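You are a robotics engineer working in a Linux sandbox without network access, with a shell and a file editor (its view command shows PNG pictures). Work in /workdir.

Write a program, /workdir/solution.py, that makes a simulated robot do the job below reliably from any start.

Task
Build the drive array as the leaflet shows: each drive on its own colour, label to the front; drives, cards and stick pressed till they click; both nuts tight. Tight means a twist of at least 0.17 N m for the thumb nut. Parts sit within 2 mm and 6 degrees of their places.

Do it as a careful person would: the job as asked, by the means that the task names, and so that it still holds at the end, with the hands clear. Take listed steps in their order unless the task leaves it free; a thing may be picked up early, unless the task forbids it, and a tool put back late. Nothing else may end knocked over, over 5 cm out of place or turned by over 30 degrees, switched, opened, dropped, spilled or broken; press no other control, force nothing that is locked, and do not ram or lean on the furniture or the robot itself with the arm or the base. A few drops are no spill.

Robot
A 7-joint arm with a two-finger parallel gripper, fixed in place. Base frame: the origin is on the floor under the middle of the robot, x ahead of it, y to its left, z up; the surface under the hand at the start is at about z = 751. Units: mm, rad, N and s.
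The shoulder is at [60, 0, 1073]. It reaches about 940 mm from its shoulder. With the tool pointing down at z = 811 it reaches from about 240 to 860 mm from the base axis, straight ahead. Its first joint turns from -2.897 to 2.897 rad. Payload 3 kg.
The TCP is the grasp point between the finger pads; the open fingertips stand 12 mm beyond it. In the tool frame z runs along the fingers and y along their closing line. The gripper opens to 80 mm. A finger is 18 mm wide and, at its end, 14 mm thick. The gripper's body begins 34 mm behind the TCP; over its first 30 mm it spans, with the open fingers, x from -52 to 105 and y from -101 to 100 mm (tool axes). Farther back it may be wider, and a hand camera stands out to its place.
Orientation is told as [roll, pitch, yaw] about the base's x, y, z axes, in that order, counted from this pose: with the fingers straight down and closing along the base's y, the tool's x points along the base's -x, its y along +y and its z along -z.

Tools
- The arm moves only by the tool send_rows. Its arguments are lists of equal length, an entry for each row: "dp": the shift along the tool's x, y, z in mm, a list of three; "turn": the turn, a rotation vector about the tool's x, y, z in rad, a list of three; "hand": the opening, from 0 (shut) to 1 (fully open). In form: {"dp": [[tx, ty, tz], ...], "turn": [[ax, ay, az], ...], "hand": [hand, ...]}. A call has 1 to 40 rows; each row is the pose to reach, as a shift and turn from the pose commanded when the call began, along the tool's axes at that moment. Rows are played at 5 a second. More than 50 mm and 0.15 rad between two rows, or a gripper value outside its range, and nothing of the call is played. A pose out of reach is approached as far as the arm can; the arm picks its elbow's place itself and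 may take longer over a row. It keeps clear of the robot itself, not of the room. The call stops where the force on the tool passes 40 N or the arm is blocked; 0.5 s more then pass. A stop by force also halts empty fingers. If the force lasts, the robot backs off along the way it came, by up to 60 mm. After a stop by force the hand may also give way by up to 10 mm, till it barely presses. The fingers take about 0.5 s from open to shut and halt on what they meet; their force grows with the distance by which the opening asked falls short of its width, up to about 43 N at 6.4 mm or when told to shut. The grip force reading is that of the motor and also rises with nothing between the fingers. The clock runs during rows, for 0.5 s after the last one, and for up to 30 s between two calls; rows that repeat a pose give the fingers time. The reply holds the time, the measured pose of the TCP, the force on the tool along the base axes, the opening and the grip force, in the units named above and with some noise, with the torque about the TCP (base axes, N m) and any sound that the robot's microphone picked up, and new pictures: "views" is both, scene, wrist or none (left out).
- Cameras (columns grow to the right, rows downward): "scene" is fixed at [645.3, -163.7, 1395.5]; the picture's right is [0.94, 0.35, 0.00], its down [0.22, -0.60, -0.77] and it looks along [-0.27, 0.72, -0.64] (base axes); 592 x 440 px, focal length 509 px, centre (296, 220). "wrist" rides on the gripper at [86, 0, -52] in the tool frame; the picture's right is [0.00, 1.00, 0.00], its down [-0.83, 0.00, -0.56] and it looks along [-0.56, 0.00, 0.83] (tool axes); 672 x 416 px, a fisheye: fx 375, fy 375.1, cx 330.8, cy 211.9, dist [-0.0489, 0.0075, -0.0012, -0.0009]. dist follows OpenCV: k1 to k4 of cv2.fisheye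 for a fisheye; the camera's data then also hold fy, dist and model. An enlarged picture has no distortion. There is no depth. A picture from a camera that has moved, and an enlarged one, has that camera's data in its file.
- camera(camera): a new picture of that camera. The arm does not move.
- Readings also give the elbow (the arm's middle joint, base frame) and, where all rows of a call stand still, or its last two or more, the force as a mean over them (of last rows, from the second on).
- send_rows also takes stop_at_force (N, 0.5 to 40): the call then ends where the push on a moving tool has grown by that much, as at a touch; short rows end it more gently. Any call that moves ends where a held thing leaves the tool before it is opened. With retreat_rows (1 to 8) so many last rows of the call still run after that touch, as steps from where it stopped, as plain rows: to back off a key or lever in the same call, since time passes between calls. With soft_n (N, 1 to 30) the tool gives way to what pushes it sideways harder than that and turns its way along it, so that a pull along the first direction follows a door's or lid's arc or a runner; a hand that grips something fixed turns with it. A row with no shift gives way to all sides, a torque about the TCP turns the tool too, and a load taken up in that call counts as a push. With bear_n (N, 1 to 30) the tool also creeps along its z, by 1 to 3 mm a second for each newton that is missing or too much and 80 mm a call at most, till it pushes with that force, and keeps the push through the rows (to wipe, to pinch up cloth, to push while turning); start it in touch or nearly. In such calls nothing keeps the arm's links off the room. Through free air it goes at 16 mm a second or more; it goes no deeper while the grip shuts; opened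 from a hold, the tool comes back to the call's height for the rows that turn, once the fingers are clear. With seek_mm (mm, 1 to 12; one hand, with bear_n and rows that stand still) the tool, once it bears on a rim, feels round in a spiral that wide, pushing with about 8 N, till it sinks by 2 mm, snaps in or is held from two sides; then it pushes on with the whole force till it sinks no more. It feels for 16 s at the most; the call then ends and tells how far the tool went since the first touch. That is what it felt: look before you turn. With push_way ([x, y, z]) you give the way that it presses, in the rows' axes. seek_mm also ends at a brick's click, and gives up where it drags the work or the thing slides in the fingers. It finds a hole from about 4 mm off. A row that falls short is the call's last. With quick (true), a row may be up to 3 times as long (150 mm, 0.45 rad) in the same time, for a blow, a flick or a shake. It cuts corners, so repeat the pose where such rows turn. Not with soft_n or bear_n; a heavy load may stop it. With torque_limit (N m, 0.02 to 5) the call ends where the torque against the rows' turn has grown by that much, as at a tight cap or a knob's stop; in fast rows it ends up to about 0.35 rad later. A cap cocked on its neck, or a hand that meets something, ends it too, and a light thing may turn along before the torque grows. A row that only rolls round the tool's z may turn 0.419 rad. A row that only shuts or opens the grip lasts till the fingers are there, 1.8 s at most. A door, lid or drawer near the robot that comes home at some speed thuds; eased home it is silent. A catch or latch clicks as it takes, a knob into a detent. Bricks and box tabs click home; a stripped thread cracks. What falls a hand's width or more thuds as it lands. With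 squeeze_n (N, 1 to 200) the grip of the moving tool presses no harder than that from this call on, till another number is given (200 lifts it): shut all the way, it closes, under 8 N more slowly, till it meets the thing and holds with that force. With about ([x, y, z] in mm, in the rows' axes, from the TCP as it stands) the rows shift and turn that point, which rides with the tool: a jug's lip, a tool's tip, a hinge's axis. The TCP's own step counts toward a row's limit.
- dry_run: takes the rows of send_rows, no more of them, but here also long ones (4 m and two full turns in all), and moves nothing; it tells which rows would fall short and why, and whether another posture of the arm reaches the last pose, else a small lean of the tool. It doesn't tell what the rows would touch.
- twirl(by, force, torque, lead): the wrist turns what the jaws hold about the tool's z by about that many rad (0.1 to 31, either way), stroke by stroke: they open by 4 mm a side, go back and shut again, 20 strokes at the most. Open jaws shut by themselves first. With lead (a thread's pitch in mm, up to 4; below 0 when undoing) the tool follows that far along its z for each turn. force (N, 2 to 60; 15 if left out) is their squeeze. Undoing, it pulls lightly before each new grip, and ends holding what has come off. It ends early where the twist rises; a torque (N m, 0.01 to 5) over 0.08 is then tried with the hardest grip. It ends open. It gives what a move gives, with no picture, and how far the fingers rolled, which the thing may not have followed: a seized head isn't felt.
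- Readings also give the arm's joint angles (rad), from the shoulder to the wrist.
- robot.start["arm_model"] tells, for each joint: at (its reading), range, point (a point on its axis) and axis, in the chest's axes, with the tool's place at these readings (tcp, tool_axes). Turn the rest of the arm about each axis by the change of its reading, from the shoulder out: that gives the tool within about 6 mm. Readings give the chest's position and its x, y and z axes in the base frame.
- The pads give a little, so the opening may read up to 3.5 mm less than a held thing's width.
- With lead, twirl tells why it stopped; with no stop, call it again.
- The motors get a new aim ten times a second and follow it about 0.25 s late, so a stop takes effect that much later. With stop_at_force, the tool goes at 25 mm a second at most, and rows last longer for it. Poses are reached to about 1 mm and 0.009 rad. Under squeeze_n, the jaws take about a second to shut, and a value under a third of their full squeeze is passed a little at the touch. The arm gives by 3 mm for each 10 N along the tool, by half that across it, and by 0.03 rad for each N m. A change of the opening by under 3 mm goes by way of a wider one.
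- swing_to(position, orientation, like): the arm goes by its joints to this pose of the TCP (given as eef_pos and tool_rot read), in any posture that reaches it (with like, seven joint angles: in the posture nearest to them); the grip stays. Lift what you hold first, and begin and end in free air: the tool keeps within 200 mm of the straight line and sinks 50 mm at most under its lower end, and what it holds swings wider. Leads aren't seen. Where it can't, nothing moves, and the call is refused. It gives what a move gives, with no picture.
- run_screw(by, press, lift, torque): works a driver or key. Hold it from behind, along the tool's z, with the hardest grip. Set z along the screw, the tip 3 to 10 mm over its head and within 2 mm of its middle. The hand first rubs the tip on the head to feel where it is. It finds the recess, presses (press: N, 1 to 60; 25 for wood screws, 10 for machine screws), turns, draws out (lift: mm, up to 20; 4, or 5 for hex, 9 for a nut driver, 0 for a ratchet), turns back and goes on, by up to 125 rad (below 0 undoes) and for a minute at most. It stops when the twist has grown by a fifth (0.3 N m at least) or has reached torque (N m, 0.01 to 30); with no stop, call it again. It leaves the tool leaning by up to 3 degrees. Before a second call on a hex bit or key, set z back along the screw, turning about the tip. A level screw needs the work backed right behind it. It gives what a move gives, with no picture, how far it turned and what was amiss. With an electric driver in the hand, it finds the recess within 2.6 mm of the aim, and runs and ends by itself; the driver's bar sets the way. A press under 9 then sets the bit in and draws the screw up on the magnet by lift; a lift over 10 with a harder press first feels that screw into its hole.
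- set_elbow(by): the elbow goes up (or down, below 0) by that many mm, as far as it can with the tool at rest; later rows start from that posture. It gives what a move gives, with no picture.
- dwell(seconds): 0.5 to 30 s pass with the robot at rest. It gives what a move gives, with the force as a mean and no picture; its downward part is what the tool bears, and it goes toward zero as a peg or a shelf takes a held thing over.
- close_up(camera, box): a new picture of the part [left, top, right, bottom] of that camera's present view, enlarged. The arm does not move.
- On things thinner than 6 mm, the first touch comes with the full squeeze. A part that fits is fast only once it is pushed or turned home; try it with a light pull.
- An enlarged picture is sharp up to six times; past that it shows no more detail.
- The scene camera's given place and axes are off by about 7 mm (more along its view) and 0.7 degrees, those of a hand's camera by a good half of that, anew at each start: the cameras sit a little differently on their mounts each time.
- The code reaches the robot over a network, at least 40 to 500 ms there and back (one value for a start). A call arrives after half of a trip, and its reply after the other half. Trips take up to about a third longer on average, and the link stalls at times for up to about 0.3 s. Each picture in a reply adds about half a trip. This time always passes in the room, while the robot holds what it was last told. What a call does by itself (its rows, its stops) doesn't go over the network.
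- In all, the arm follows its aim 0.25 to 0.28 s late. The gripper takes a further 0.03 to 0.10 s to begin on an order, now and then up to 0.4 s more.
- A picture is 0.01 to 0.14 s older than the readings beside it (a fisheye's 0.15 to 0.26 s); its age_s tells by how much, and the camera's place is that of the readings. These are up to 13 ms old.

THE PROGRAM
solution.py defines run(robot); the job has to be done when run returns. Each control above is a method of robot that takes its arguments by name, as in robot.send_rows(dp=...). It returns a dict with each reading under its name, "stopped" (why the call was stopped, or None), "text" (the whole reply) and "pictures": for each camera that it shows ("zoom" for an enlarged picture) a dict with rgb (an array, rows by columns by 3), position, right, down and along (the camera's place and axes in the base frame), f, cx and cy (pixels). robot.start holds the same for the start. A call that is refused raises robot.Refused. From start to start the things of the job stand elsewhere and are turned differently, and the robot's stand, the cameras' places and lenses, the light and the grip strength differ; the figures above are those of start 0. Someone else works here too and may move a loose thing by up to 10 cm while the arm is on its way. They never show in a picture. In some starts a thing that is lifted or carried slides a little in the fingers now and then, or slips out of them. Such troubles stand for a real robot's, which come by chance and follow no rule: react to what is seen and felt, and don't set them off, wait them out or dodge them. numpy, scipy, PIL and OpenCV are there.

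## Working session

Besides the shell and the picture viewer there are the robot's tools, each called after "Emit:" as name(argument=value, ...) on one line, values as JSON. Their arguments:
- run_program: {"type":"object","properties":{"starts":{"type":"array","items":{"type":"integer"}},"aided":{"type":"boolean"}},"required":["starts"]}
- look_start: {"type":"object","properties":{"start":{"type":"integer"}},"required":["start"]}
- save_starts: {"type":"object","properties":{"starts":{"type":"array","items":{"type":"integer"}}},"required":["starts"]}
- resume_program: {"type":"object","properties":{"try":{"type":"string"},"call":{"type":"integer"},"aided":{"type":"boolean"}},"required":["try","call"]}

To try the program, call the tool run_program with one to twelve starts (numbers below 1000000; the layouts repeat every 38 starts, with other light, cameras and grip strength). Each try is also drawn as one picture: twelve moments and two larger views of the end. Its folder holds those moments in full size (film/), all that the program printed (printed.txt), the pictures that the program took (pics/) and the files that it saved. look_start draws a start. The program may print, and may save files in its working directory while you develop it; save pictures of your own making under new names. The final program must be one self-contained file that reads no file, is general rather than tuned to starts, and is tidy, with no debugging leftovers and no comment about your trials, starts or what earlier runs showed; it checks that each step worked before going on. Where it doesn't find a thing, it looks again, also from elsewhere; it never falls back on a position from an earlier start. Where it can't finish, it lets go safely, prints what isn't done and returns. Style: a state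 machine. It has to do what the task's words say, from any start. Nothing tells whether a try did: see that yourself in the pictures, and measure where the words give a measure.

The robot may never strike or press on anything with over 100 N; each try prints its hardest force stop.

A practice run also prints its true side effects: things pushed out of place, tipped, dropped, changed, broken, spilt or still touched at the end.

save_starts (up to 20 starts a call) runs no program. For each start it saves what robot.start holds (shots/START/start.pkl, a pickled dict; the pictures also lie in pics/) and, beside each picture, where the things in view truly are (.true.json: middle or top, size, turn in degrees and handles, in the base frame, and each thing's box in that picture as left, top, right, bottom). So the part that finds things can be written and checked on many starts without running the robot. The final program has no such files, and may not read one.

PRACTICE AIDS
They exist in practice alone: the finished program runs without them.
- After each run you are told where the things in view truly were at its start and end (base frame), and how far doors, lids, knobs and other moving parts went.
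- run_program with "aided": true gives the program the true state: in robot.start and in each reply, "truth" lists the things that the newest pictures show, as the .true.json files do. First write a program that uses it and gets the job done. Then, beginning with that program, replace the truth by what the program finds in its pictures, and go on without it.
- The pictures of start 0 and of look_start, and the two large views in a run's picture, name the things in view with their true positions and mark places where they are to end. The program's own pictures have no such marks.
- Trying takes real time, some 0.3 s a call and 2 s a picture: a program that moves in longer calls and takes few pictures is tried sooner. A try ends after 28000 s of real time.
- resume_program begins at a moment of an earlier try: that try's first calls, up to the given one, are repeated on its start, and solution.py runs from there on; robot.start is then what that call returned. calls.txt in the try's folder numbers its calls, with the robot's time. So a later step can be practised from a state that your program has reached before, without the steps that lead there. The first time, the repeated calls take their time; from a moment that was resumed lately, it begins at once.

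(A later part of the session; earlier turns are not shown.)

```bash
cd /workdir && cat src/40_arm.py src/50_room.py src/55_parts.py
```

```text
# ----------------------------------------------------------------------------- the arm

Posture = namedtuple('Posture', 'joints slack balls')


class Chain:
    """The arm's joints, with the elbow at its top."""
    UPPER, FORE, KNEE, WRIST, HAND = 316.0, 384.0, 82.5, 88.0, 207.0
    RADII = np.array([46, 46, 52, 46, 58, 58, 45, 62, 62])
    BOUNDS = np.array([[-2.8, 2.8], [-1.6, 1.6], [0.78, 3.0], [-1.3, 1.3], [0.12, 3.0], [-3.55, 1.98]])

    def __init__(self, start):
        self.shoulder = np.add(start['chest position'], start['arm_model']['point'][0])

    def solve(self, tools):
        """For tool poses: joints 1, 2 and 4 to 7, how far they are from their bounds, balls on the arm."""
        z, tcp = tools[..., :3, 2], tools[..., :3, 3]
        hub = tcp - self.HAND * z - self.shoulder
        axis = unit(np.cross(UP, hub))
        a, b = np.hypot(self.UPPER, self.KNEE), np.hypot(self.FORE, self.KNEE)
        bend_a, bend_b = np.arctan2(self.KNEE, self.UPPER), np.arctan2(self.KNEE, self.FORE)
        for _ in range(10):
            wrist = hub - self.WRIST * unit(np.cross(z, axis))
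            out, d = unit(wrist * [1, 1, 0]), np.linalg.norm(wrist, axis=-1)
            q2 = (np.arccos(wrist[..., 2] / d) - bend_a
                  - np.arccos(np.clip((a * a + d * d - b * b) / (2 * a * d), -1, 1)))
            q4 = np.pi + bend_a + bend_b - np.arccos(np.clip((a * a + b * b - d * d) / (2 * a * b), -1, 1))
            fore = out * np.sin(q2 + q4)[..., None] + UP * np.cos(q2 + q4)[..., None]
            axis = unit(axis + 2 * unit(np.cross(fore, z)))

        def turn(u, v, about):
            return np.arctan2((np.cross(u, v) * about).sum(-1), (u * v).sum(-1))

        joints = np.stack([np.arctan2(out[..., 1], out[..., 0]), q2, q4, turn(np.cross(UP, out), axis, fore),
                           turn(fore, z, axis), wrapped(turn(axis, tools[..., :3, 1], z) + 0.785) - 0.785], -1)
        slack = np.minimum(joints - self.BOUNDS[:, 0], self.BOUNDS[:, 1] - joints).min(-1)
        wrist = wrist + self.shoulder
        balls = [tcp - k * z for k in (120, 160, 207, 235)]
        balls += [wrist - back * fore + side * axis for back, side in ((0, 0), (0, 75), (100, 85), (200, 30), (280, 0))]
        return Posture(joints, slack, np.stack(balls, -2))

    def tool(self, joints):
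        q1, q2, q4, q5, q6, q7 = joints
        upper = rot(UP * q1) @ rot([0, q2, 0])
        fore = upper @ rot([0, q4, 0])
        hand = fore @ rot(UP * q5) @ rot([0, q6, 0])
        tcp = upper @ [self.KNEE, 0, self.UPPER] + fore @ [-self.KNEE, 0, self.FORE] + hand @ [-self.WRIST, 0, self.HAND]
        return frame(self.shoulder + tcp, hand @ rot(UP * q7))

    def sweep(self, start, goal):
        """Tool poses on the way from one set of joints to another."""
        count = int(np.abs(goal - start).max() / 0.04) + 2
        return [self.tool(q) for q in np.linspace(start, goal, count)]


def between(A, B, share):
    turn = rot(share * rotvec(A[:3, :3].T @ B[:3, :3]))
    return frame(A[:3, 3] + share * (B[:3, 3] - A[:3, 3]), A[:3, :3] @ turn)


def line(A, B, step=15.0):
    count = int(np.ceil(max(distance(A, B) / step, angle_between(A, B) / 0.045, 1e-6)))
    return [between(A, B, (k + 1) / count) for k in range(count)]


class Arm:
    """Keeps the commanded and the measured pose, and takes the hand camera's pictures."""

    def __init__(self, robot):
        self.robot, self.chain = robot, Chain(robot.start)
        self.fisheye = robot.start['pictures']['wrist']
        self.mount, self.bias = np.zeros(6), np.zeros(3)
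        self.cast, self.heard = np.zeros(3, np.float32), ''
        self.grip = robot.start['opening']
        self.note(robot.start)

    def note(self, reply, aim=None):
        """Takes in the readings; after a stop the commanded pose is the measured one."""
        self.read = frame(reply['eef_pos'], Rotation.from_euler('xyz', reply['tool_rot']).as_matrix() @ TOOL_DOWN)
        self.opening, self.elbow = reply['opening'], np.array(reply['elbow'])
        self.force = np.array(reply.get('mean force', reply['contact_force']), float)
        self.heard += reply['text'].lower()
        self.stopped = reply['stopped'] or next((k for k in reply if k.startswith('out of reach')), None)
        self.aim = self.read if self.stopped or aim is None else aim
        return reply

    @property
    def pose(self):
        """The tool's pose as the hand camera's data have it."""
        return shifted(self.read, self.bias)

    def rows(self, poses, **options):
        """Plays one row for each pose; tells whether all of them were reached."""
        for first in range(0, len(poses), 40):
            aims = poses[first:first + 40]
            steps = [inverse(self.aim) @ T for T in aims]
            self.note(self.robot.send_rows(dp=[T[:3, 3].tolist() for T in steps],
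                                           turn=[rotvec(T[:3, :3]).tolist() for T in steps],
                                           hand=[self.grip / 80] * len(steps), **options), aims[-1])
            if self.stopped:
                return False
        return True

    def follow(self, path, **options):
        """Goes along closely spaced poses in as few rows as may be; a pose given twice is a corner."""
        poses = [self.aim]
        for T, after in zip(path, path[1:]):
            if distance(poses[-1], after) > 46 or angle_between(poses[-1], after) > 0.14 or T is after:
                poses.append(T)
        return self.rows(poses[1:] + [path[-1]] * 3, **options)

    def servo(self, target, point=(0, 0, 0)):
        """Trims the command till the tool is at the target, most exactly at a point in its own axes.

        The arm takes its aim in steps of 1 mm and half a degree, so the trims are such steps too.
        """
        aim, notch = target, np.radians(0.5)
        for _ in range(5):
            if not self.follow(line(self.aim, aim)):
                return False
            pose = self.pose
            turn = np.round(rotvec(target[:3, :3] @ pose[:3, :3].T) / notch * 0.8) * notch
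            miss = apply(target, point) - apply(pose, point) - np.cross(turn, pose[:3, :3] @ point)
            shift = np.round(miss * 0.9)
            if not turn.any() and not shift.any():
                break
            aim = frame(aim[:3, 3] + shift, rot(turn) @ aim[:3, :3])
        return True

    def feel(self, way, step, force):
        """Moves by way in rows of the given length, till the push has grown by force."""
        count = max(1, int(np.ceil(np.linalg.norm(way) / step)))
        return self.rows([shifted(self.aim, way * (k + 1) / count) for k in range(count)], stop_at_force=force)

    def bear(self, force, rows, **options):
        """Presses straight down with that force."""
        down = self.aim[:3, :3].T @ -UP
        self.rows([self.aim] * rows, bear_n=force, push_way=down.tolist(), **options)
        self.aim = self.read

    def set_grip(self, opening, **options):
        self.grip = float(np.clip(opening, 0, 80))
        return self.rows([self.aim] * 3, **options)

    def picture(self, points=None):
        """A picture of the hand camera, enlarged round the points if some are given."""
        if points is None:
            data = self.robot.camera(camera='wrist')['pictures']['wrist']
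        else:
            lens = self.lens(self.pose)
            pixels = np.clip(lens.project(points), 0, lens.size)
            half = np.clip(np.ptp(pixels, axis=0).max() / 2, 50, 200)
            middle = np.clip((pixels.min(0) + pixels.max(0)) / 2, half, lens.size - half)
            box = [int(v) for v in np.r_[middle - half, middle + half]]
            data = self.robot.close_up(camera='wrist', box=box)['pictures']['zoom']
        tool = shifted(self.read, data['position'] - apply(self.read, CAMERA_PLACE))
        self.bias += 0.3 * (tool[:3, 3] - self.pose[:3, 3])
        picture = Picture(data, tool, self.opening, self.mount)
        picture.cast = self.cast
        return picture

    def lens(self, tool):
        """The hand camera as it would stand with the tool there; its picture is of no use."""
        axes = dict(zip(('right', 'down', 'along'), CAMERA_AXES @ tool[:3, :3].T))
        return Picture({**self.fisheye, **axes, 'position': apply(tool, CAMERA_PLACE)}, tool, self.opening, self.mount)

# ----------------------------------------------------------------------------- room for the hand

def skin(solid, step):
    """Points on a block's faces."""
    grid = np.array(list(itertools.product(*[spaced(-h, h, step) for h in solid.half])))
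    return grid[(np.abs(grid) > solid.half - 1e-6).any(1)] + solid.middle


FINGER_SKIN = np.vstack([skin(s, 3) for s in finger_solids(0, [1])])
BODY = [Solid(39, 202, -46, -34), Solid(48, 204, -64, -46), Solid(56, 206, -80, -64), Solid(64, 208, -126, -80),
        Solid(25, 32, -81, -45, -40), Solid(31, 27, -79, -45, 91), Solid(50, 14, -98, -68, 56),
        Solid(70, 68, -152, -113, 0, -58)]
BODY_SKIN = np.vstack([skin(s, 4 if s.middle[2] > -70 else 6) for s in BODY])
BODY_CORNERS = np.vstack([s.vertices() for s in BODY])


def hand_skin(opening):
    finger = FINGER_SKIN + [0, opening / 2, 0]
    return np.vstack([finger, finger * [1, -1, 1], BODY_SKIN])


def hand_corners(opening=80.0):
    return np.vstack([BODY_CORNERS, Solid(18.6, opening + 28, -6, 12).vertices()])


HAND_CORNERS = hand_corners()


def placed(tools, points):
    return np.einsum('...ij,nj->...ni', tools[..., :3, :3], points) + tools[..., None, :3, 3]


class Room:
    """The mat (x to the wall at its left end, y to the robot), and the ways above it."""
    ABOVE_ALL = POST_TOP + 25

    def __init__(self, chain, mat):
        self.chain, self.mat = chain, mat

    @property
    def table(self):
        return self.mat[2, 3]

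    def wall_gap(self, points):
        """Distance from the wall beside the mat and from the leaflet that leans behind it."""
        x, y, z = np.moveaxis(apply(inverse(self.mat), points), -1, 0)
        leaflet = np.maximum(0.875 * (y + MAT[1] / 2 + 28) + 0.485 * z, np.maximum(z - 265, x - 230))
        return np.minimum(MAT[0] / 2 + 21 - x, leaflet)

    def margin(self, tools, outline=HAND_CORNERS):
        """The arm's posture for tool poses, and its distance from wall and leaflet."""
        posture = self.chain.solve(tools)
        gap = np.minimum((self.wall_gap(posture.balls) - self.chain.RADII).min(-1),
                         self.wall_gap(placed(tools, outline)).min(-1))
        return posture, gap

    def aloft(self, tool, outline=HAND_CORNERS):
        """The pose raised till the hand and its load are above everything on the table."""
        return raised(tool, max(0.0, self.table + self.ABOVE_ALL - apply(tool, outline)[:, 2].min()))

    def route(self, start, goal, outline=HAND_CORNERS):
        """Poses from start to goal: up, across and down, by a detour where the wall asks for it."""
        if distance(start, goal) < 1 or (np.linalg.norm((goal - start)[:2, 3]) < 15
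                                         and angle_between(start, goal) < 0.15):
            return line(start, goal)
        ends = [self.aloft(T, outline) for T in (start, goal)]
        first, last = (self.chain.solve(T).joints for T in ends)
        middle = self.chain.solve(frame(self.mat[:3, 3] + UP * 330, TOOL_DOWN)).joints
        ways = [[first, last]]
        for share in (0.4, 1.0):
            a, b = (np.r_[(q + share * (middle - q))[:5], q[5]] for q in (first, last))
            ways += [[first, a, last], [first, b, last], [first, a, b, last]]
        best, best_gap = None, -np.inf
        for way in ways:
            legs = [[self.aloft(T, outline) for T in self.chain.sweep(a, b)] for a, b in zip(way, way[1:])]
            across = [T for leg in legs for T in leg]
            gaps = self.margin(np.array(across), outline)[1]
            gap = min(gaps.min() - min(gaps[0], gaps[-1], 30) + 1, 0)
            if gap > best_gap:
                best, best_gap = across, gap
            if gap == 0:
                break
        path = [start]
        for T in [ends[0]] * 2 + best + [ends[1]] * 2 + [goal]:
            path += [T] if T is path[-1] else line(path[-1], T)[:-1] + [T]
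        return path[1:]

    def viewpoints(self, target, distances, spare=30):
        """Free tool poses above everything from which the hand camera looks at the target."""
        out = unit((target - self.chain.shoulder) * [1, 1, 0])
        turns = [rot(np.cross(out, UP) * lean) @ rot(UP * yaw) @ rot([0, pitch, 0]) @ TOOL_DOWN
                 for lean in (0, 0.3) for pitch in (0, 0.3, 0.6) for yaw in np.arange(24) * np.pi / 12]
        tools = np.array([frame(target - R @ (CAMERA_PLACE + d * CAMERA_AXES[2]), R) for R in turns for d in distances])
        posture, gap = self.margin(tools)
        free = ((posture.slack > 0.05) & (gap > spare)
                & (placed(tools, HAND_CORNERS)[..., 2].min(1) > self.table + self.ABOVE_ALL))
        return tools[free], posture.joints[free]

# ----------------------------------------------------------------------------- parts and grips

# A way to grip: across the part's x (axis 0) or y (axis 1), with the pads' middle at `height`,
# shifted along the part by one of `offsets` and across it by `middle`.
Jaws = namedtuple('Jaws', 'axis width height offsets middle cost', defaults=((0,), 0.0, 0.0))

# turns: how many turns about z leave it the same (0: any); lifted: how high its stand holds it;
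# entry: how far it slides into its seat; click: whether it is pressed home.
Kind = namedtuple('Kind', 'turns lifted entry click jaws')
KINDS = {
    'battery': Kind(2, 0, 8, False, [Jaws(0, 17.8, 33, (0, 6)), Jaws(1, 33.5, 33)]),
    'memory': Kind(2, 6, 5, True, [Jaws(0, 4, 22, (0, 8, 16, 24)), Jaws(1, 68, 22, cost=0.6)]),
    'card': Kind(1, 6, 8, True, [Jaws(0, 1.6, 57, (0, 9, 18, 27, 36))]),
    'filter': Kind(2, 6, 10, False, [Jaws(0, 6, 51, (0, 10, 20), cost=0.2), Jaws(1, 59.7, 51)]),
    'stick': Kind(2, 6, 11, True, [Jaws(1, 8, 39), Jaws(0, 18, 39, cost=0.2)]),
    'fan': Kind(2, 0, 10, False, [Jaws(1, 59.7, 51, (0, 4)), Jaws(0, 24.8, 51, (0, 10, 20), cost=0.2)]),
    'comb': Kind(1, 0, 134, False, [Jaws(0, 20, 51, (0, 24), 2.3), Jaws(0, 20, 51, (42,), 2.3, 0.4)]),
    'sleeve': Kind(0, 0, 74, False, [Jaws(0, 15, 48)]),
    'drive': Kind(1, 6, 54, True, [Jaws(0, 69.8, 101, (0, 3, 6.5)), Jaws(1, 9.6, 103, (0, 12, 24), cost=0.2)]),
    'plate': Kind(2, 0, 17, False, [Jaws(0, 14, 15.5, (0, 10))]),
    'nut': Kind(0, 0, 2, False, [Jaws(0, 24, 15)]),
}

PAD = np.array([0.0, 0.0, 3.0])
LEANS, RISES = np.radians([0, 7, -7, 14, -14, 21, -21, 28, -28, 36, -36, 45, -45, 55, -55]), (0, 3.5, 7)

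# hold: the tool's pose in the part's frame
Grip = namedtuple('Grip', 'hold width cost')


class Thing:
    """A part, with the seats (in the chassis' frame) that it may take."""

    def __init__(self, name, kind, colours, seats):
        self.name, self.kind, self.colours, self.seats = name, kind, colours, seats
        self.model = MODELS[kind]
        self.turns, self.lifted, self.entry, self.click, self.jaws = KINDS[kind]
        self.pose = self.seat = None
        self.done = False

    @property
    def twins(self):
        """The turns about its z after which it is the same."""
        count = self.turns or 24
        return [flat(yaw=2 * np.pi * k / count) for k in range(count)]

    def grips(self):
        grips = []
        for jaws in self.jaws:
            across = np.eye(3)[jaws.axis]
            along = np.cross(UP, across)
            offsets = {side * offset for offset in jaws.offsets for side in (1, -1)}
            for side, offset, lean, rise in itertools.product((1, -1), sorted(offsets), LEANS, RISES):
                y, z = side * across, rot(across * lean) @ -UP
                R = np.c_[np.cross(y, z), y, z]
                pad = across * jaws.middle + along * offset + UP * (jaws.height + rise)
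                cost = jaws.cost + abs(lean) + 2 * lean ** 2 + 0.5 * abs(offset) / (max(jaws.offsets) + 5) + rise ** 2 / 50
                grips.append(Grip(frame(pad - R @ PAD, R), jaws.width, cost))
        return grips


def leaflet_parts():
    """The parts in the leaflet's order."""
    def posts(z):
        return [flat(-POST_X, 0, z), flat(POST_X, 0, z, np.pi)]

    parts = [Thing('memory card', 'memory', ['teal'], [flat(-108, 24, BOARD)]),
             Thing('purple battery', 'battery', ['purple'], [flat(-107.3, -37.6, BOARD)]),
             Thing('red controller card', 'card', ['crimson'], [flat(-72, 0, BOARD)]),
             Thing('dust filter', 'filter', ['white'], [flat(110.4, 14.5, BOARD)]),
             Thing('orange stick', 'stick', ['orange'], [flat(95, -48, BOARD)]),
             Thing('fan', 'fan', ['black'], [flat(79.5, 14.5, BOARD)])]
    parts += [Thing(f'{n} comb', 'comb', ['white'], posts(BOARD)) for n in ('first', 'second')]
    parts += [Thing(f'{n} sleeve', 'sleeve', ['steel'], posts(BOARD + 60)) for n in ('first', 'second')]
    parts += [Thing(f'{c} drive', 'drive', [None, c], [flat(0, BAYS[c], 20)]) for c in ('green', 'blue', 'yellow', 'red')]
    parts += [Thing('top plate', 'plate', ['steel', 'black'], [flat(0, 0, BOARD + 117)])]
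    parts += [Thing(f'{n} thumb nut', 'nut', ['brass'], posts(BOARD + 121)) for n in ('first', 'second')]
    return parts


# grip: the Grip; start, end: the part's poses; openings: of the fingers at the start and the end
Plan = namedtuple('Plan', 'cost grip start end openings')


class Planner:
    """Chooses a grip that the hand has room for where a part is and where it goes."""

    def __init__(self, room, obstacles):
        self.room = room
        self.obstacles = [(solid, inverse(pose)) for model, pose in obstacles for solid in model.solids]

    def reach_costs(self, tools, width):
        """The cost of tool poses, and of the ways straight up from them, to the arm and at the walls."""
        posture, gap = self.room.margin(np.stack([tools + raised(np.eye(4), h) - np.eye(4) for h in (0, 85, 170)]),
                                        hand_corners(width + 12))
        q = posture.joints
        cost = (3 * np.maximum(1.1 - q[..., 2], 0) + np.maximum(np.abs(q[..., 3]) - 0.5, 0)
                + 2 * np.maximum(0.45 - q[..., 4], 0) + 3 * np.maximum(0.1 - posture.slack, 0)
                + np.maximum(1 - gap / 30, 0))
        return np.where((posture.slack > 0) & (gap > 4), cost, np.inf).max(0)

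    def gap(self, tool, opening, own=None):
        """The room round the hand; own: the (model, pose) between its fingers."""
        points = apply(tool, hand_skin(opening))
        gap = points[:, 2].min() - self.room.table + 1.5
        for solid, back in self.obstacles:
            if solid.gap(apply(back, tool[:3, 3])) < 125:
                top = apply(inverse(back), solid.vertices())[:, 2].max()
                gap = min(gap, solid.gap(apply(back, points[points[:, 2] < top + 8])).min(initial=8))
        if own:
            points = apply(inverse(own[1]) @ tool, BODY_SKIN)
            gap = min([gap] + [solid.gap(points).min() for solid in own[0].solids])
        return gap

    def room_cost(self, thing, pose, grip, spare):
        """The cost of the room round a grip, with the widest opening that fits."""
        for extra, cost in ((spare, 0.0), (4.0, 0.3)):
            opening = min(80.0, grip.width + extra)
            gap = self.gap(pose @ grip.hold, opening, (thing.model, pose))
            if gap > 1.2:
                return cost + max(0.0, 1 - gap / 6), opening
        return np.inf, 0.0

    def best_of(self, thing, grip, poses, costs, spare, bound):
        best = bound, None, 0.0
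        for k in np.argsort(costs):
            if costs[k] >= best[0]:
                break
            cost, opening = self.room_cost(thing, poses[k], grip, spare)
            if costs[k] + cost < best[0]:
                best = costs[k] + cost, poses[k], opening
        return best

    def plan(self, thing, grips, starts, ends):
        """The cheapest Plan over grips and the part's equal poses at the start and end, or None."""
        holds = np.array([grip.hold for grip in grips])
        widths = np.array([grip.width for grip in grips])
        first, last = np.zeros((len(grips), len(starts))), np.zeros((len(grips), len(ends)))
        for width in set(widths):
            for costs, poses in ((first, starts), (last, ends)):
                costs[widths == width] = self.reach_costs(np.array(poses) @ holds[widths == width, None], width)
        least = np.array([grip.cost for grip in grips]) + first.min(1) + last.min(1)
        best = Plan(np.inf, None, None, None, None)
        for k in np.argsort(least):
            if least[k] >= best.cost:
                break
            grip = grips[k]
            b, end, release = self.best_of(thing, grip, ends, last[k], 6.0, best.cost - grip.cost - first[k].min())
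            if end is not None:
                a, start, opening = self.best_of(thing, grip, starts, first[k], 12.0, best.cost - grip.cost - b)
                if start is not None:
                    best = Plan(grip.cost + a + b, grip, start, end, (opening, release))
        return best if best.grip else None
```

```bash
cd /workdir && cat src/60_sight.py src/70_job.py devtail.py build.sh
```

```text
# ----------------------------------------------------------------------------- what is where

class Trouble(Exception):
    """A step has not worked; args: why, and the state from which to try again."""


class Scene:
    """Where the mat, the chassis and the parts are, and the looks that tell it."""

    def __init__(self, arm):
        self.arm, self.parts = arm, leaflet_parts()
        self.room = self.chassis = None
        self.pictures, self.surveys = [], 0

    def others(self, part=None):
        """(model, pose) of the chassis and of all known parts but this one."""
        return [(MODELS['chassis'], self.chassis)] + [(p.model, p.pose) for p in self.parts
                                                      if p is not part and p.pose is not None]

    def travel(self, goal, outline=HAND_CORNERS):
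        if not self.arm.follow(self.room.route(self.arm.aim, goal, outline)):
            raise Trouble(f'the arm was stopped on its way ({self.arm.stopped})', 'recover')

    def look_from(self, target, distances, cost):
        """Goes to the viewpoint for which cost(tools, joints, lines of sight) is least."""
        tools, joints = self.room.viewpoints(target, distances)
        if not len(tools):
            tools, joints = self.room.viewpoints(target, range(200, 600, 40), 10)
        now = self.arm.chain.solve(self.arm.aim).joints
        effort = 0.08 * np.abs(joints - now).max(1) + 0.15 * np.abs(joints[:, 3]) + (tools[:, 2, 3] - TABLE) / 1000
        self.travel(tools[np.argmin(cost(tools, joints, tools[:, :3, :3] @ CAMERA_AXES[2]) + effort)])

    def orient(self, pictures):
        """Finds the chassis and the mat roughly."""
        score, self.chassis = max((Overview([p], flat(450, 0, TABLE), (900, 1500), 5).find(chassis_template())[0]
                                   for p in pictures), key=lambda found: found[0])
        for picture in pictures:
            balance(picture, apply(self.chassis, ring(rounded(310, 190, 0), 10)[0]))
        self.arm.cast = pictures[-1].cast
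        mat = Overview(pictures, flat(*self.chassis[:3, 3]), (1300, 1300), 10).find(mat_template())[0][1]
        self.room = Room(self.arm.chain, mat @ flat(yaw=np.pi * (mat[:2, 1] @ mat[:2, 3] > 0)))
        return score > 0.11

    def calibrate(self):
        """Looks at the chassis from all round, to learn its place and how the hand camera sits."""
        model, pictures, fits = MODELS['chassis'], [], []
        for k, roll in enumerate(np.linspace(1.6, -3.1, 8)):
            self.look_from(apply(self.chassis, UP * 20), (230, 270, 310, 350), lambda tools, joints, sights: (
                np.abs(joints[:, 5] - roll) + 2 * np.abs(np.arccos(-tools[:, 2, 2]) - 0.6 * (k % 2))))
            picture = self.arm.picture(apply(self.chassis, rounded(260, 140, 20)))
            if k == 0:
                self.chassis = Overview([picture], self.chassis, (420, 420), 3).find(chassis_template())[0][1]
            found = fit([picture], model, self.chassis, free_basis(model), [12, 12, 8], [4, 4, 4, 4, 2, 2], UP * 20)
            if found.quality < 0.4:
                return False
            if k == 0:
                self.chassis = flat(*found.pose[:2, 3], TABLE, yaw_of(found.pose))
            pictures.append(picture)
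            fits.append(found)
        self.arm.mount, self.chassis, misfit = calibrate(pictures, model, fits)
        self.pictures = pictures
        return misfit < 0.25

    def survey(self):
        """Takes wide pictures all over the mat, each time from other places."""
        mat, side = self.room.mat, (-1) ** self.surveys
        self.pictures = []
        for x, y in ((-300, 0), (-160, 90), (-100, -90), (50, 90), (150, -90), (290, 90), (330, -90)):
            self.look_from(apply(mat, (x + 25 * (self.surveys % 3), side * y, 0)), (320, 360), lambda tools, _, sights: (
                np.arccos(np.clip(-sights[:, 2], -1, 1)) + 0.5 * np.abs(tools[:, :3, 1] @ mat[:3, 1])))
            self.pictures.append(self.wide_picture())
        if not self.surveys:
            rough = Overview(self.pictures, mat, (940, 520), 4).find(mat_template())[0][1]
            rough = rough @ flat(yaw=np.pi * (rough[:3, 0] @ mat[:3, 0] < 0))
            model = Model([Solid(*MAT, -1, 0)], loop(rounded(*MAT, 0)), step=15)
            self.room.mat = fit(self.pictures, model, flat(*rough[:2, 3], self.chassis[2, 3], yaw_of(rough)),
                                free_basis(model)[:3], [5, 5, 3], [3, 3, 3]).pose
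        self.surveys += 1

    def wide_picture(self):
        picture = self.arm.picture()
        balance(picture, apply(self.room.mat, lattice(range(-380, 381, 20), range(-170, 171, 20), 0)))
        self.arm.cast = picture.cast
        return picture

    def fit_standing(self, part, pictures, pose, reach):
        """Fits a part that stands on the table or in its holder."""
        lean = 1.5 if part.lifted else 0.4
        limits = [reach, reach, min(reach, 3)] if part.turns else [reach, reach]
        return fit(pictures, part.model, pose, free_basis(part.model), limits, [2, 2, 2, 0.3, lean, lean],
                   others=self.others(part), floor=11 if part.lifted else 1)

    def detect(self, parts, pictures, place, size):
        """Looks for the parts in a patch of the table, the most distinct ones first."""
        view = Overview(pictures, place, size, 1.6)
        points = apply(place, view.grid)
        x, y, _ = np.moveaxis(apply(inverse(self.room.mat), points), -1, 0)
        on_table = (np.abs(x) < MAT[0] / 2 + 25) & (np.abs(y) < MAT[1] / 2 + 30)
        for part in sorted(parts, key=lambda p: p.colours[0] in ('white', 'black', 'steel')):
            allowed = on_table.copy()
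            for model, pose in self.others(part):
                for solid in model.solids[:2]:
                    level = points + UP * (apply(pose, solid.middle)[2] - place[2, 3])
                    allowed &= solid.gap(apply(inverse(pose), level)) > 5
            period = 2 * np.pi if part.kind == 'comb' else np.pi if part.turns else 1e-3
            template = part_template(part.model, part.colours, flat(z=part.lifted), period)
            best = 0.085
            for score, pose in view.find(template, 4, allowed=allowed):
                found = self.fit_standing(part, pictures, raised(pose, part.lifted), 3)
                if found.quality > 0.45 and score * found.quality > best:
                    best, part.pose = score * found.quality, found.pose
            if part.pose is not None:
                self.settle_facing(part, pictures)

    def settle_facing(self, part, pictures):
        """Turns a card or drive round if its heat sink or label is on the other side."""
        if part.kind == 'card':
            points, colour = lattice((-7, -5), range(-12, 13, 4), 40), 'crimson'
        elif part.kind == 'drive':
            points, colour = lattice(range(-24, 25, 6), (-5.5,), 92), part.colours[1]
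        else:
            return
        hue, sides = unit(shade(PALETTE[colour])[:2]), []
        poses = part.pose, part.pose @ flat(yaw=np.pi)
        for pose in poses:
            world, seen = apply(pose, points), [np.full(5, 0.25)]
            board = Model(part.model.solids[:1])
            for picture in pictures:
                pixels = picture.project(world)
                clear = picture.inside(pixels) & picture.unhidden(world, self.others(part) + [(board, pose)])
                if clear.any():
                    seen.append((shade(sample(picture.rgb, pixels[clear])) - picture.cast)[:, :2] @ hue)
            sides.append(np.median(np.concatenate(seen)))
        part.facing = sides
        part.pose = poses[np.argmin(sides) if part.kind == 'card' else np.argmax(sides)]

    def close_picture(self, part, pose, margin=8):
        corners = apply(pose, part.model.corners)
        return self.arm.picture(corners + margin * unit(corners - corners.mean(0)))

    def side_look(self, part, tool):
        """A close picture of a part from beside the plane in which the hand will see it."""
        top = apply(part.pose, UP * 0.8 * part.model.height)
        probes, others = top + lattice((-6, 6), (-6, 6), 0), self.others(part)
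        grasp = self.arm.chain.solve(tool).joints

        def cost(tools, joints, sights):
            cost = 3 * np.abs(np.abs(sights @ tool[:3, 1]) - 0.55) + 0.15 * np.abs(joints - grasp).max(1)
            best = np.argsort(cost)[:25]
            cost += 2
            cost[best] -= [2 * self.arm.lens(T).unhidden(probes, others).mean() for T in tools[best]]
            return cost

        self.look_from(top, (190, 230, 270, 310), cost)
        return self.close_picture(part, part.pose, 15)

    def refit_chassis(self, pictures, about, load=()):
        """Corrects the chassis' place, most exactly about a point on it."""
        model = MODELS['chassis']
        found = fit(pictures, model, self.chassis, free_basis(model)[:3], [3, 3, 2], [1, 1, 0.5], about,
                    self.others(self.carried)[1:] + list(load))
        if found.quality > 0.6:
            self.chassis = found.pose
            for part in self.parts:
                if part.done:
                    part.pose = self.chassis @ part.seat
        return found

# ----------------------------------------------------------------------------- the job

class Job:
    """The state machine: each state is a method that returns the next one's name."""

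    def __init__(self, robot):
        self.robot, self.arm = robot, Arm(robot)
        self.scene = Scene(self.arm)
        self.scene.carried = None
        self.part = self.plan = self.held = None
        self.state = 'orient'

    def step(self):
        try:
            self.state = getattr(self, self.state)()
        except Trouble as trouble:
            print('trouble', self.part and self.part.name, trouble)
            self.state = 'end'

    def orient(self):
        pictures = [Picture(self.robot.start['pictures'][c], self.arm.pose) for c in ('scene', 'wrist')]
        if not self.scene.orient(pictures) or not self.scene.calibrate():
            raise Trouble('the chassis was not found', 'orient')
        return 'survey'

    def survey(self):
        scene = self.scene
        for _ in range(3):
            missing = [p for p in scene.parts if p.pose is None]
            if missing:
                scene.survey()
                scene.detect(missing, scene.pictures, scene.room.mat, MAT + 120)
        return 'choose'

    def choose(self):
        self.part = next((p for p in self.scene.parts if not p.done), None)
        return 'locate' if self.part else 'end'

    def free_seats(self, part):
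        taken = [p.seat for p in self.scene.parts if p.done and p.kind == part.kind]
        return [seat @ twin for seat in part.seats if all(distance(seat, T) > 5 for T in taken) for twin in part.twins]

    def make_plan(self):
        part, scene = self.part, self.scene
        planner = Planner(scene.room, scene.others(part))
        starts = [part.pose @ twin for twin in part.twins]
        grips = [g for g in part.grips if part.kind != 'nut' or lean_of(g.hold) < 0.01]
        self.plan = planner.plan(part, grips, starts, [scene.chassis @ seat for seat in self.free_seats(part)])
        self.to_seat = True
        if self.plan is None:
            raise Trouble('no grip', 'end')
        return planner

    def free_height(self, tool, opening, least):
        """How far above that pose the hand has room all round, and at least that far."""
        planner = Planner(self.scene.room, self.scene.others(self.part))
        return next((h for h in np.arange(least, 150, 10) if planner.gap(raised(tool, h), opening) > 7), 150)

    def locate(self):
        part, scene, arm = self.part, self.scene, self.arm
        if part.pose is None:
            raise Trouble('not found', 'survey')
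        arm.grip = 80.0
        self.make_plan()
        pictures = [scene.side_look(part, self.plan.start @ self.plan.grip.hold)]
        found = scene.fit_standing(part, pictures, part.pose, 5)
        if found.quality < 0.45:
            raise Trouble('it is not where it was', 'search')
        part.pose = found.pose
        scene.settle_facing(part, scene.pictures + pictures)
        self.make_plan()
        plan = self.plan
        tool, opening = plan.start @ plan.grip.hold, plan.openings[0]
        above = apply(plan.start, part.model.corners)[:, 2].max() - apply(tool, hand_skin(opening))[:, 2].min()
        self.rise = self.free_height(tool, opening, above + 25)
        scene.travel(raised(tool, self.rise))
        pictures.append(scene.close_picture(part, part.pose))
        found = scene.fit_standing(part, pictures, plan.start, 2)
        if scene.fit_standing(part, pictures[1:], found.pose, 1).quality < 0.4:
            raise Trouble('it is not where it was', 'search')
        part.pose, self.above = found.pose, above
        return 'pick'

    def pick(self):
        part, arm, grip = self.part, self.arm, self.plan.grip
        tool = part.pose @ grip.hold
        arm.grip = self.plan.openings[0]
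        if not (arm.servo(raised(tool, self.rise), PAD) and arm.feel(UP * (tool[2, 3] - arm.pose[2, 3]), 5, 5)
                and arm.servo(tool, PAD)):
            raise Trouble(f'the fingers met something ({arm.stopped})', 'locate')
        error = inverse(arm.pose) @ tool
        arm.set_grip(0)
        if not grip.width - 4.5 < arm.opening < grip.width + 1.5:
            raise Trouble(f'the fingers closed to {arm.opening} mm', 'locate')
        self.held = frame(error[:3, 3] * [1, 0, 1], rot(rotvec(error[:3, :3]) * [0, 1, 0])) @ inverse(grip.hold)
        self.scene.carried = part
        if not arm.feel(UP * max(self.rise - 10, 25), 5, 12):
            raise Trouble(f'it did not come free ({arm.stopped})', 'locate')
        return 'carry'

    def outline(self):
        return np.vstack([hand_corners(self.arm.opening), apply(self.held, self.part.model.corners)])

    def measure_held(self, pictures):
        """Fits the part in the fingers, between which it may have slid."""
        part, tool = self.part, pictures[0].tool
        (x, y, z), none = self.held[:3, :3], np.zeros(3)
        turn = 1 / part.model.radius
        basis = np.array([np.r_[x, none], np.r_[z, none], np.r_[none, y * turn],
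                          np.r_[y, none], np.r_[none, x * turn], np.r_[none, z * turn]])
        found = fit(pictures, part.model, tool @ self.held, basis, [4, 4, 4], [1, 1, 1, 0.4, 0.3, 0.3],
                    apply(inverse(self.held), PAD), self.scene.others(part))
        return found, inverse(tool) @ found.pose

    def carry(self):
        part, scene, arm, plan = self.part, self.scene, self.arm, self.plan
        part.seat = inverse(scene.chassis) @ plan.end
        tool = plan.end @ inverse(self.held)
        self.rise = self.free_height(tool, arm.opening, part.entry + 20)
        scene.travel(raised(tool, self.rise), self.outline())
        return 'align'

    def align(self):
        part, scene, arm = self.part, self.scene, self.arm
        pictures = [scene.close_picture(part, arm.pose @ self.held)]
        found, held = self.measure_held(pictures)
        if found.quality < 0.35:
            raise Trouble('it is not in the fingers', 'search')
        self.held = held
        pictures = [arm.picture(apply(scene.chassis, rounded(250, 132, 20)))]
        if scene.refit_chassis(pictures, part.seat[:3, 3], [(part.model, found.pose)]).quality < 0.6:
            raise Trouble('the chassis is not where it was', 'search')
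        return 'insert'

    def height_left(self):
        """How far the held part is above its seat."""
        return (self.arm.pose @ self.held)[2, 3] - (self.scene.chassis @ self.part.seat)[2, 3]

    def insert(self):
        part, scene, arm = self.part, self.scene, self.arm
        tool, foot = scene.chassis @ part.seat @ inverse(self.held), self.held[:3, 3]
        free = arm.servo(raised(tool, self.rise), foot) and arm.feel(UP * (part.entry + 4 - self.height_left()), 5, 5)
        free = free and arm.servo(raised(tool, part.entry + 4), foot)
        for level, step in ((part.entry - 5, 1), (6, 4), (-8, 1)):
            if free and self.height_left() > level + 1:
                free = arm.feel(UP * (level - self.height_left()), step, 7)
        if part.kind == 'nut':
            return 'tighten'
        if part.click:
            arm.heard = ''
            for force in (12, 20, 30):
                if 'click' not in arm.heard:
                    arm.bear(force, 10)
        return 'release'

    def release(self):
        part, scene, arm = self.part, self.scene, self.arm
        arm.set_grip(self.plan.openings[1])
        part.done, part.pose, self.held, scene.carried = True, scene.chassis @ part.seat, None, None
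        if not arm.feel(UP * self.free_height(arm.aim, arm.grip, 35), 5, 8):
            raise Trouble(f'the hand caught on something ({arm.stopped})', 'check')
        return 'check'

    def check(self):
        part, scene, arm = self.part, self.scene, self.arm
        arm.grip = 80.0
        arm.follow(line(arm.aim, scene.room.aloft(arm.aim)))
        picture = scene.close_picture(part, part.pose)
        basis = free_basis(part.model)[[3, 0, 1, 2, 4, 5]]
        found = fit([picture], part.model, part.pose, basis, [8], [4, 0.4, 0.4, 0.4, 0.6, 0.6],
                    others=scene.others(part), floor=min(part.entry, 12))
        return 'choose'

    def tighten(self):
        for _ in range(6):
            reply = self.arm.note(self.robot.twirl(by=31, force=25, torque=0.25, lead=1.0))
            if self.arm.stopped:
                break
        self.arm.grip = self.arm.opening
        return 'release'


def run(robot):
    job = Job(robot)
    while job.state != 'end':
        job.step()

# ---- development wrapper
import pickle, time, os, traceback
np.set_printoptions(precision=2, suppress=True, linewidth=220)
LOG=open('log.txt','w'); T0=time.time()
def log(*a): print(*a,file=LOG,flush=True)
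def brief(T): return '%s r%s'%(T[:3,3],np.degrees(rotvec(T[:3,:3])))
class Spy:
    def __init__(s,robot,n=0): s.r=robot; s.n=n; s.start=robot.start; s.Refused=robot.Refused; s.job=None; s.pics=0
    def __getattr__(s,name):
        def call(**kw):
            r=getattr(s.r,name)(**kw); s.n+=1
            if 'eef_pos' not in r: s.pics+=1; return r
            extra=[l for l in r['text'].split('\n') if l.split(':')[0] not in ('t','eef_pos','tool_rot','contact_force','wrist_torque','opening','grip_force','joint angles','elbow','chest position','chest axes','mean force','mean torque')]
            opts={k:(np.round(v,2).tolist()) for k,v in kw.items() if k not in('dp','turn','hand')}
            if opts or extra:
                j=s.job; rel=''
                if j and j.held is not None and j.part.seat is not None:
                    T=shifted(frame(r['eef_pos'],Rotation.from_euler('xyz',r['tool_rot']).as_matrix()@TOOL_DOWN),j.arm.bias)@j.held
                    rel='rel '+brief(inverse(j.scene.chassis@j.part.seat)@T)
                log('    #%d %s'%(s.n,name[:5]),len(kw.get('dp',())),opts,'t%.0f'%r['t'],'F',r.get('mean force',r['contact_force']),'Q',r['wrist_torque'],'o',r['opening'],rel,' | '.join(extra)[:260])
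            return r
        return call
_fit=fit; FITS=[]
def fit(pictures,model,pose,*a,**k):
    f=_fit(pictures,model,pose,*a,**k)
    if len(pictures)<=2 and pictures[0].dist is None:
        name=next((n for n,m in MODELS.items() if m is model),'?')
        log('    fit',len(FITS),name,len(pictures),'q%.2f'%f.quality,'d',brief(inverse(pose)@f.pose),'sd',f.spread)
        FITS.append(0); pickle.dump((name,[{a:b for a,b in vars(p).items() if a!='tone'} for p in pictures],pose,f.pose,a,{x:y for x,y in k.items() if x!='others'}) if 0 else (name,[dict({a:b for a,b in vars(p).items() if a not in('tone','rgb')},jpg=cv2.imencode('.jpg',p.rgb,[1,95])[1]) for p in pictures],pose,f.pose),open('fit%03d.pkl'%(len(FITS)-1),'wb'))
    return f
def snapshot(job,spy):
    sc=job.scene; d=dict(n=spy.n,state=job.state,arm={k:v for k,v in vars(job.arm).items() if k not in('robot','chain')},start=spy.start,
        job={k:v for k,v in vars(job).items() if k not in('robot','arm','scene','part','plan')},mat=sc.room.mat,
        scene={k:v for k,v in vars(sc).items() if k not in('arm','parts','room','pictures','carried')},
        parts=[{k:v for k,v in vars(p).items() if k not in('model','jaws','grips')} for p in sc.parts],pics=[{a:b for a,b in vars(p).items() if a!='tone'} for p in sc.pictures])
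    if spy.n and os.path.exists('snap0.pkl'): d['pics']=d['start']=None
    pickle.dump(d,open('snap%d.pkl'%(spy.n if d['start'] is None else 0),'wb'))
    if d['start'] is not None: d['pics']=d['start']=None; pickle.dump(d,open('snap%d.pkl'%spy.n,'wb'))
def restore(robot,folder,n):
    z=pickle.load(open(folder+'/snap0.pkl','rb')); d=pickle.load(open(folder+'/snap%d.pkl'%n,'rb'))
    spy=Spy(robot,n); spy.start=z['start']; job=Job(spy); vars(job.arm).update(d['arm']); vars(job).update(d['job']); vars(job.scene).update(d['scene'])
    job.scene.room=Room(job.arm.chain,d['mat'])
    for p,v in zip(job.scene.parts,d['parts']): vars(p).update({k:x for k,x in v.items() if k not in('entry','click','seats')})
    for v in z['pics']: p=Picture.__new__(Picture); vars(p).update(v); job.scene.pictures.append(p)
    return spy,job
RESUME=None; ONLY=None
def run(robot):
    if RESUME: spy,job=restore(robot,*RESUME)
    else: spy=Spy(robot); job=Job(spy)
    spy.job=job; last=None
    while job.state!='end':
        st=job.state
        if st=='choose':
            snapshot(job,spy)
            if last=='survey':
                log('mount',job.arm.mount,'chassis',brief(job.scene.chassis),'mat',brief(job.scene.room.mat))
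                for p in job.scene.parts: log('  ',p.name,None if p.pose is None else brief(p.pose),getattr(p,'facing',''))
            if ONLY: job.scene.parts.sort(key=lambda p:not any(k in p.name for k in ONLY))
            if ONLY and all(p.done for p in job.scene.parts if any(k in p.name for k in ONLY)): break
        log('#%d pic%d %s %s (%.0fs)'%(spy.n,spy.pics,st,job.part.name if job.part and st=='locate' else '',time.time()-T0)) if st!='choose' else 0
        try: job.step()
        except Exception: log(traceback.format_exc()); print('CRASH',traceback.format_exc()[-400:]); break
        if st=='locate' and job.plan: h=job.plan.grip.hold; log('    plan %.1f w%.0f lean%.0f pad'%(job.plan.cost,job.plan.grip.width,np.degrees(lean_of(h))),apply(h,PAD),job.plan.openings,getattr(job.part,'facing',''))
        last=st
    print('done',sum(p.done for p in job.scene.parts),'real %.0fs'%(time.time()-T0))
#!/bin/bash
# build.sh [dev tail]
cd /workdir; cat src/*.py > core.py; cat core.py $1 > solution.py
```

```bash
cd /workdir && ./build.sh devtail.py && python3 -c "import solution" && rm -f log.txt; cat tmp/p1.txt tmp/p2.txt | cut -c1-260 | sort -n | head -45
```

```text
  missing second thumb nut
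  missing second thumb nut
0 20s comb 3.8 w20 l21 o42 z5 | COMB NONE-pick r=776
1 18s BATTERY NONE-place r=361 | comb 3.1 w20 l14 o24 z2 | NUT regrasp r=366
2 77s BATTERY NONE-place r=471 | COMB regrasp r=788 | COMB regrasp r=575 | SLEEVE NONE-pick r=853 | NUT regrasp r=729
3 34s COMB regrasp r=769 | COMB regrasp r=773 | driv 5.7 w9 l36 o12 z0
4 54s COMB NONE-pick r=707 | COMB NONE-place r=788
5 28s COMB regrasp r=592 | COMB regrasp r=670
6 59s BATTERY NONE-place r=350 | comb 2.8 w20 l14 o24 z2 | COMB regrasp r=639 | NUT regrasp r=243
7 72s BATTERY NONE-place r=433 | COMB NONE-pick r=594 | COMB NONE-place r=639 | NUT regrasp r=296 | NUT regrasp r=336
8 25s COMB NONE-pick r=574 | COMB regrasp r=520 | NUT regrasp r=296
9 14s comb 4.1 w20 l14 o24 z2
10 113s BATTERY NONE-place r=421 | CARD NONE-place r=539 | comb 4.2 w20 l21 o24 z2 | COMB NONE-place r=651 | NUT regrasp r=380
11 25s comb 3.6 w20 l14 o42 z5 | COMB NONE-pick r=735 | driv 3.3 w9 l28 o0 z3
12 38s COMB regrasp r=634 | COMB NONE-place r=719
13 30s comb 4.0 w20 l14 o24 z2 | comb 2.3 w20 l14 o42 z5 | NUT regrasp r=288
14 39s COMB regrasp r=792 | comb 2.8 w20 l21 o42 z9 | SLEEVE NONE-pick r=868
15 27s COMB regrasp r=765 | comb 3.3 w20 l21 o42 z9 | NUT regrasp r=372
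16 21s COMB regrasp r=753 | COMB regrasp r=660
17 12s memo 3.2 w4 l36 o24 z4 | comb 2.4 w20 l21 o42 z9 | COMB NONE-pick r=724 | NUT regrasp r=287
18 49s BATTERY NONE-place r=323 | comb 3.9 w20 l14 o42 z5 | comb 2.6 w20 l14 o42 z5 | NUT regrasp r=282
19 16s comb 2.4 w20 l14 o42 z5 | comb 2.5 w20 l14 o42 z5
20 28s comb 3.9 w20 l14 o24 z2 | COMB NONE-place r=679 | NUT regrasp r=351
21 20s comb 3.4 w20 l14 o42 z5 | NUT regrasp r=343
22 73s BATTERY NONE-place r=395 | card 2.3 w1 l36 o36 z7 | comb 2.5 w20 l14 o42 z5 | COMB regrasp r=593 | NUT regrasp r=338 | NUT regrasp r=339
23 21s COMB NONE-pick r=674
24 22s COMB regrasp r=848
25 57s BATTERY NONE-place r=322 | comb 4.8 w20 l36 o42 z5 | COMB NONE-place r=598 | NUT regrasp r=377
26 51s comb 2.8 w20 l14 o24 z2 | COMB regrasp r=736
27 93s batt 3.3 w17 l21 o6 z9 | CARD regrasp r=492 | COMB regrasp r=765 | COMB regrasp r=724
28 25s COMB regrasp r=726 | comb 2.3 w20 l14 o42 z5 | NUT regrasp r=374
29 33s COMB regrasp r=717 | COMB regrasp r=658
30 23s comb 2.8 w20 l14 o42 z5 | COMB NONE-pick r=646 | NUT regrasp r=364
31 20s comb 2.5 w20 l14 o42 z5 | COMB NONE-pick r=737
32 54s COMB regrasp r=509 | COMB NONE-place r=645 | NUT regrasp r=263 | NUT regrasp r=280
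33 42s FAN regrasp r=711 | COMB NONE-pick r=863 | COMB regrasp r=668 | driv 7.0 w9 l36 o12 z0
34 20s BATTERY regrasp r=339 | comb 2.9 w20 l14 o42 z5 | COMB regrasp r=770 | NUT regrasp r=349
35 22s comb 3.5 w20 l36 o42 z5 | comb 3.0 w20 l14 o24 z2 | NUT regrasp r=341
36 40s batt 2.8 w17 l21 o0 z2 | comb 2.5 w20 l21 o42 z9 | comb 3.5 w20 l21 o42 z5
37 68s BATTERY NONE-place r=334 | COMB regrasp r=751 | COMB regrasp r=704 | NUT regrasp r=368
```

Emit:
run_program(starts=[9])

```text
start 9: the program ran to its end; ended at 1 s after 1 calls; force stops 0; side effects: none; picture: runs/012_start9/film.png
truly, at the start (base frame, mm): array chassis middle [400.0, 394.0, 826.0], turned 141.0 degrees; guide comb middle [-30.0, 569.0, 782.0], turned 91.0 degrees; long sleeve middle [84.0, 686.0, 780.0], turned 134.0 degrees; guide comb middle [221.0, 704.0, 782.0], turned 28.0 degrees; long sleeve middle [272.0, 636.0, 780.0], turned 127.0 degrees; top plate middle [84.0, 404.0, 762.0], turned 44.0 degrees; black fan middle [390.0, 199.0, 782.0], turned -101.0 degrees; white dust filter middle [614.0, 206.0, 788.0], turned -42.0 degrees; purple cache battery middle [296.0, 327.0, 773.0], turned -99.0 degrees; red array drive middle [181.0, 569.0, 813.0], turned -52.0 degrees; yellow array drive middle [134.0, 532.0, 813.0], turned -52.0 degrees; green array drive middle [204.0, 588.0, 813.0], turned -52.0 degrees; blue array drive middle [157.0, 550.0, 813.0], turned -52.0 degrees; thumb nut middle [85.0, 600.0, 762.0], turned -157.0 degrees; thumb nut middle [249.0, 263.0, 762.0], turned 25.0 degrees; red controller card middle [529.0, 249.0, 790.0], turned -42.0 degrees
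truly, at the end (base frame, mm): array chassis middle [400.0, 394.0, 826.0], turned 141.0 degrees; guide comb middle [-30.0, 569.0, 782.0], turned 91.0 degrees; long sleeve middle [84.0, 686.0, 780.0], turned 134.0 degrees; guide comb middle [221.0, 704.0, 782.0], turned 28.0 degrees; long sleeve middle [272.0, 636.0, 780.0], turned 127.0 degrees; top plate middle [84.0, 404.0, 762.0], turned 44.0 degrees; black fan middle [390.0, 199.0, 782.0], turned -101.0 degrees; white dust filter middle [614.0, 206.0, 788.0], turned -42.0 degrees; purple cache battery middle [296.0, 327.0, 773.0], turned -99.0 degrees; red array drive middle [181.0, 569.0, 813.0], turned -52.0 degrees; yellow array drive middle [134.0, 532.0, 813.0], turned -52.0 degrees; green array drive middle [204.0, 588.0, 813.0], turned -52.0 degrees; blue array drive middle [157.0, 550.0, 813.0], turned -52.0 degrees; thumb nut middle [85.0, 600.0, 762.0], turned -157.0 degrees; thumb nut middle [249.0, 263.0, 762.0], turned 25.0 degrees; red controller card middle [529.0, 249.0, 790.0], turned -42.0 degrees
CRASH 
                                   ^^^^^^^^^^^^^^^^^^^^^^^^^^^^^^^^^^^^^^^^^^^^^^
  File "solution.py", line 1446, in call
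    r=getattr(s.r,name)(**kw); s.n+=1
           ~~~~~~~~~~~~^^
Refused: 1.00125 is not a number from 0 to 1

done 0 real 1s
```

```bash
cd /workdir && sed -i "s/self.grip = robot.start\['opening'\]/self.grip = 80.0/" src/40_arm.py && sed -i "s/self.arm.grip = self.arm.opening/self.arm.grip = min(self.arm.opening, 80.0)/" src/70_job.py && ./build.sh devtail.py
```

```text
(no output)
```

Emit:
run_program(starts=[9])

```text
start 9: the program ran to its end; ended at 138 s after 56 calls; force stops 0; side effects: arr base is still touched; picture: runs/013_start9/film.png
truly, at the start (base frame, mm): array chassis middle [400.0, 394.0, 826.0], turned 141.0 degrees; guide comb middle [-30.0, 569.0, 782.0], turned 91.0 degrees; long sleeve middle [84.0, 686.0, 780.0], turned 134.0 degrees; guide comb middle [221.0, 704.0, 782.0], turned 28.0 degrees; long sleeve middle [272.0, 636.0, 780.0], turned 127.0 degrees; top plate middle [84.0, 404.0, 762.0], turned 44.0 degrees; black fan middle [390.0, 199.0, 782.0], turned -101.0 degrees; white dust filter middle [614.0, 206.0, 788.0], turned -42.0 degrees; purple cache battery middle [296.0, 327.0, 773.0], turned -99.0 degrees; red array drive middle [181.0, 569.0, 813.0], turned -52.0 degrees; yellow array drive middle [134.0, 532.0, 813.0], turned -52.0 degrees; green array drive middle [204.0, 588.0, 813.0], turned -52.0 degrees; blue array drive middle [157.0, 550.0, 813.0], turned -52.0 degrees; thumb nut middle [85.0, 600.0, 762.0], turned -157.0 degrees; thumb nut middle [249.0, 263.0, 762.0], turned 25.0 degrees; red controller card middle [529.0, 249.0, 790.0], turned -42.0 degrees
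truly, at the end (base frame, mm): array chassis middle [400.0, 394.0, 826.0], turned 141.0 degrees; guide comb middle [-30.0, 569.0, 782.0], turned 91.0 degrees; long sleeve middle [84.0, 686.0, 780.0], turned 134.0 degrees; guide comb middle [221.0, 704.0, 782.0], turned 28.0 degrees; top plate middle [84.0, 404.0, 762.0], turned 44.0 degrees; black fan middle [390.0, 199.0, 782.0], turned -101.0 degrees; white dust filter middle [614.0, 206.0, 788.0], turned -42.0 degrees; purple cache battery middle [296.0, 327.0, 773.0], turned -99.0 degrees; red array drive middle [181.0, 569.0, 813.0], turned -52.0 degrees; yellow array drive middle [134.0, 532.0, 813.0], turned -52.0 degrees; green array drive middle [204.0, 588.0, 813.0], turned -52.0 degrees; blue array drive middle [157.0, 550.0, 813.0], turned -52.0 degrees; thumb nut middle [85.0, 600.0, 762.0], turned -157.0 degrees; thumb nut middle [249.0, 263.0, 762.0], turned 25.0 degrees; red controller card middle [529.0, 249.0, 790.0], turned -42.0 degrees; teal memory module middle [468.0, 306.0, 781.0], turned -40.0 degrees
trouble memory card ("the hand caught on something (stopped in row 3: the force on the tool changed by as much as was asked; the commanded pose now lies on the row's line, as far along as the tool got)", 'check')
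done 1 real 104s
```

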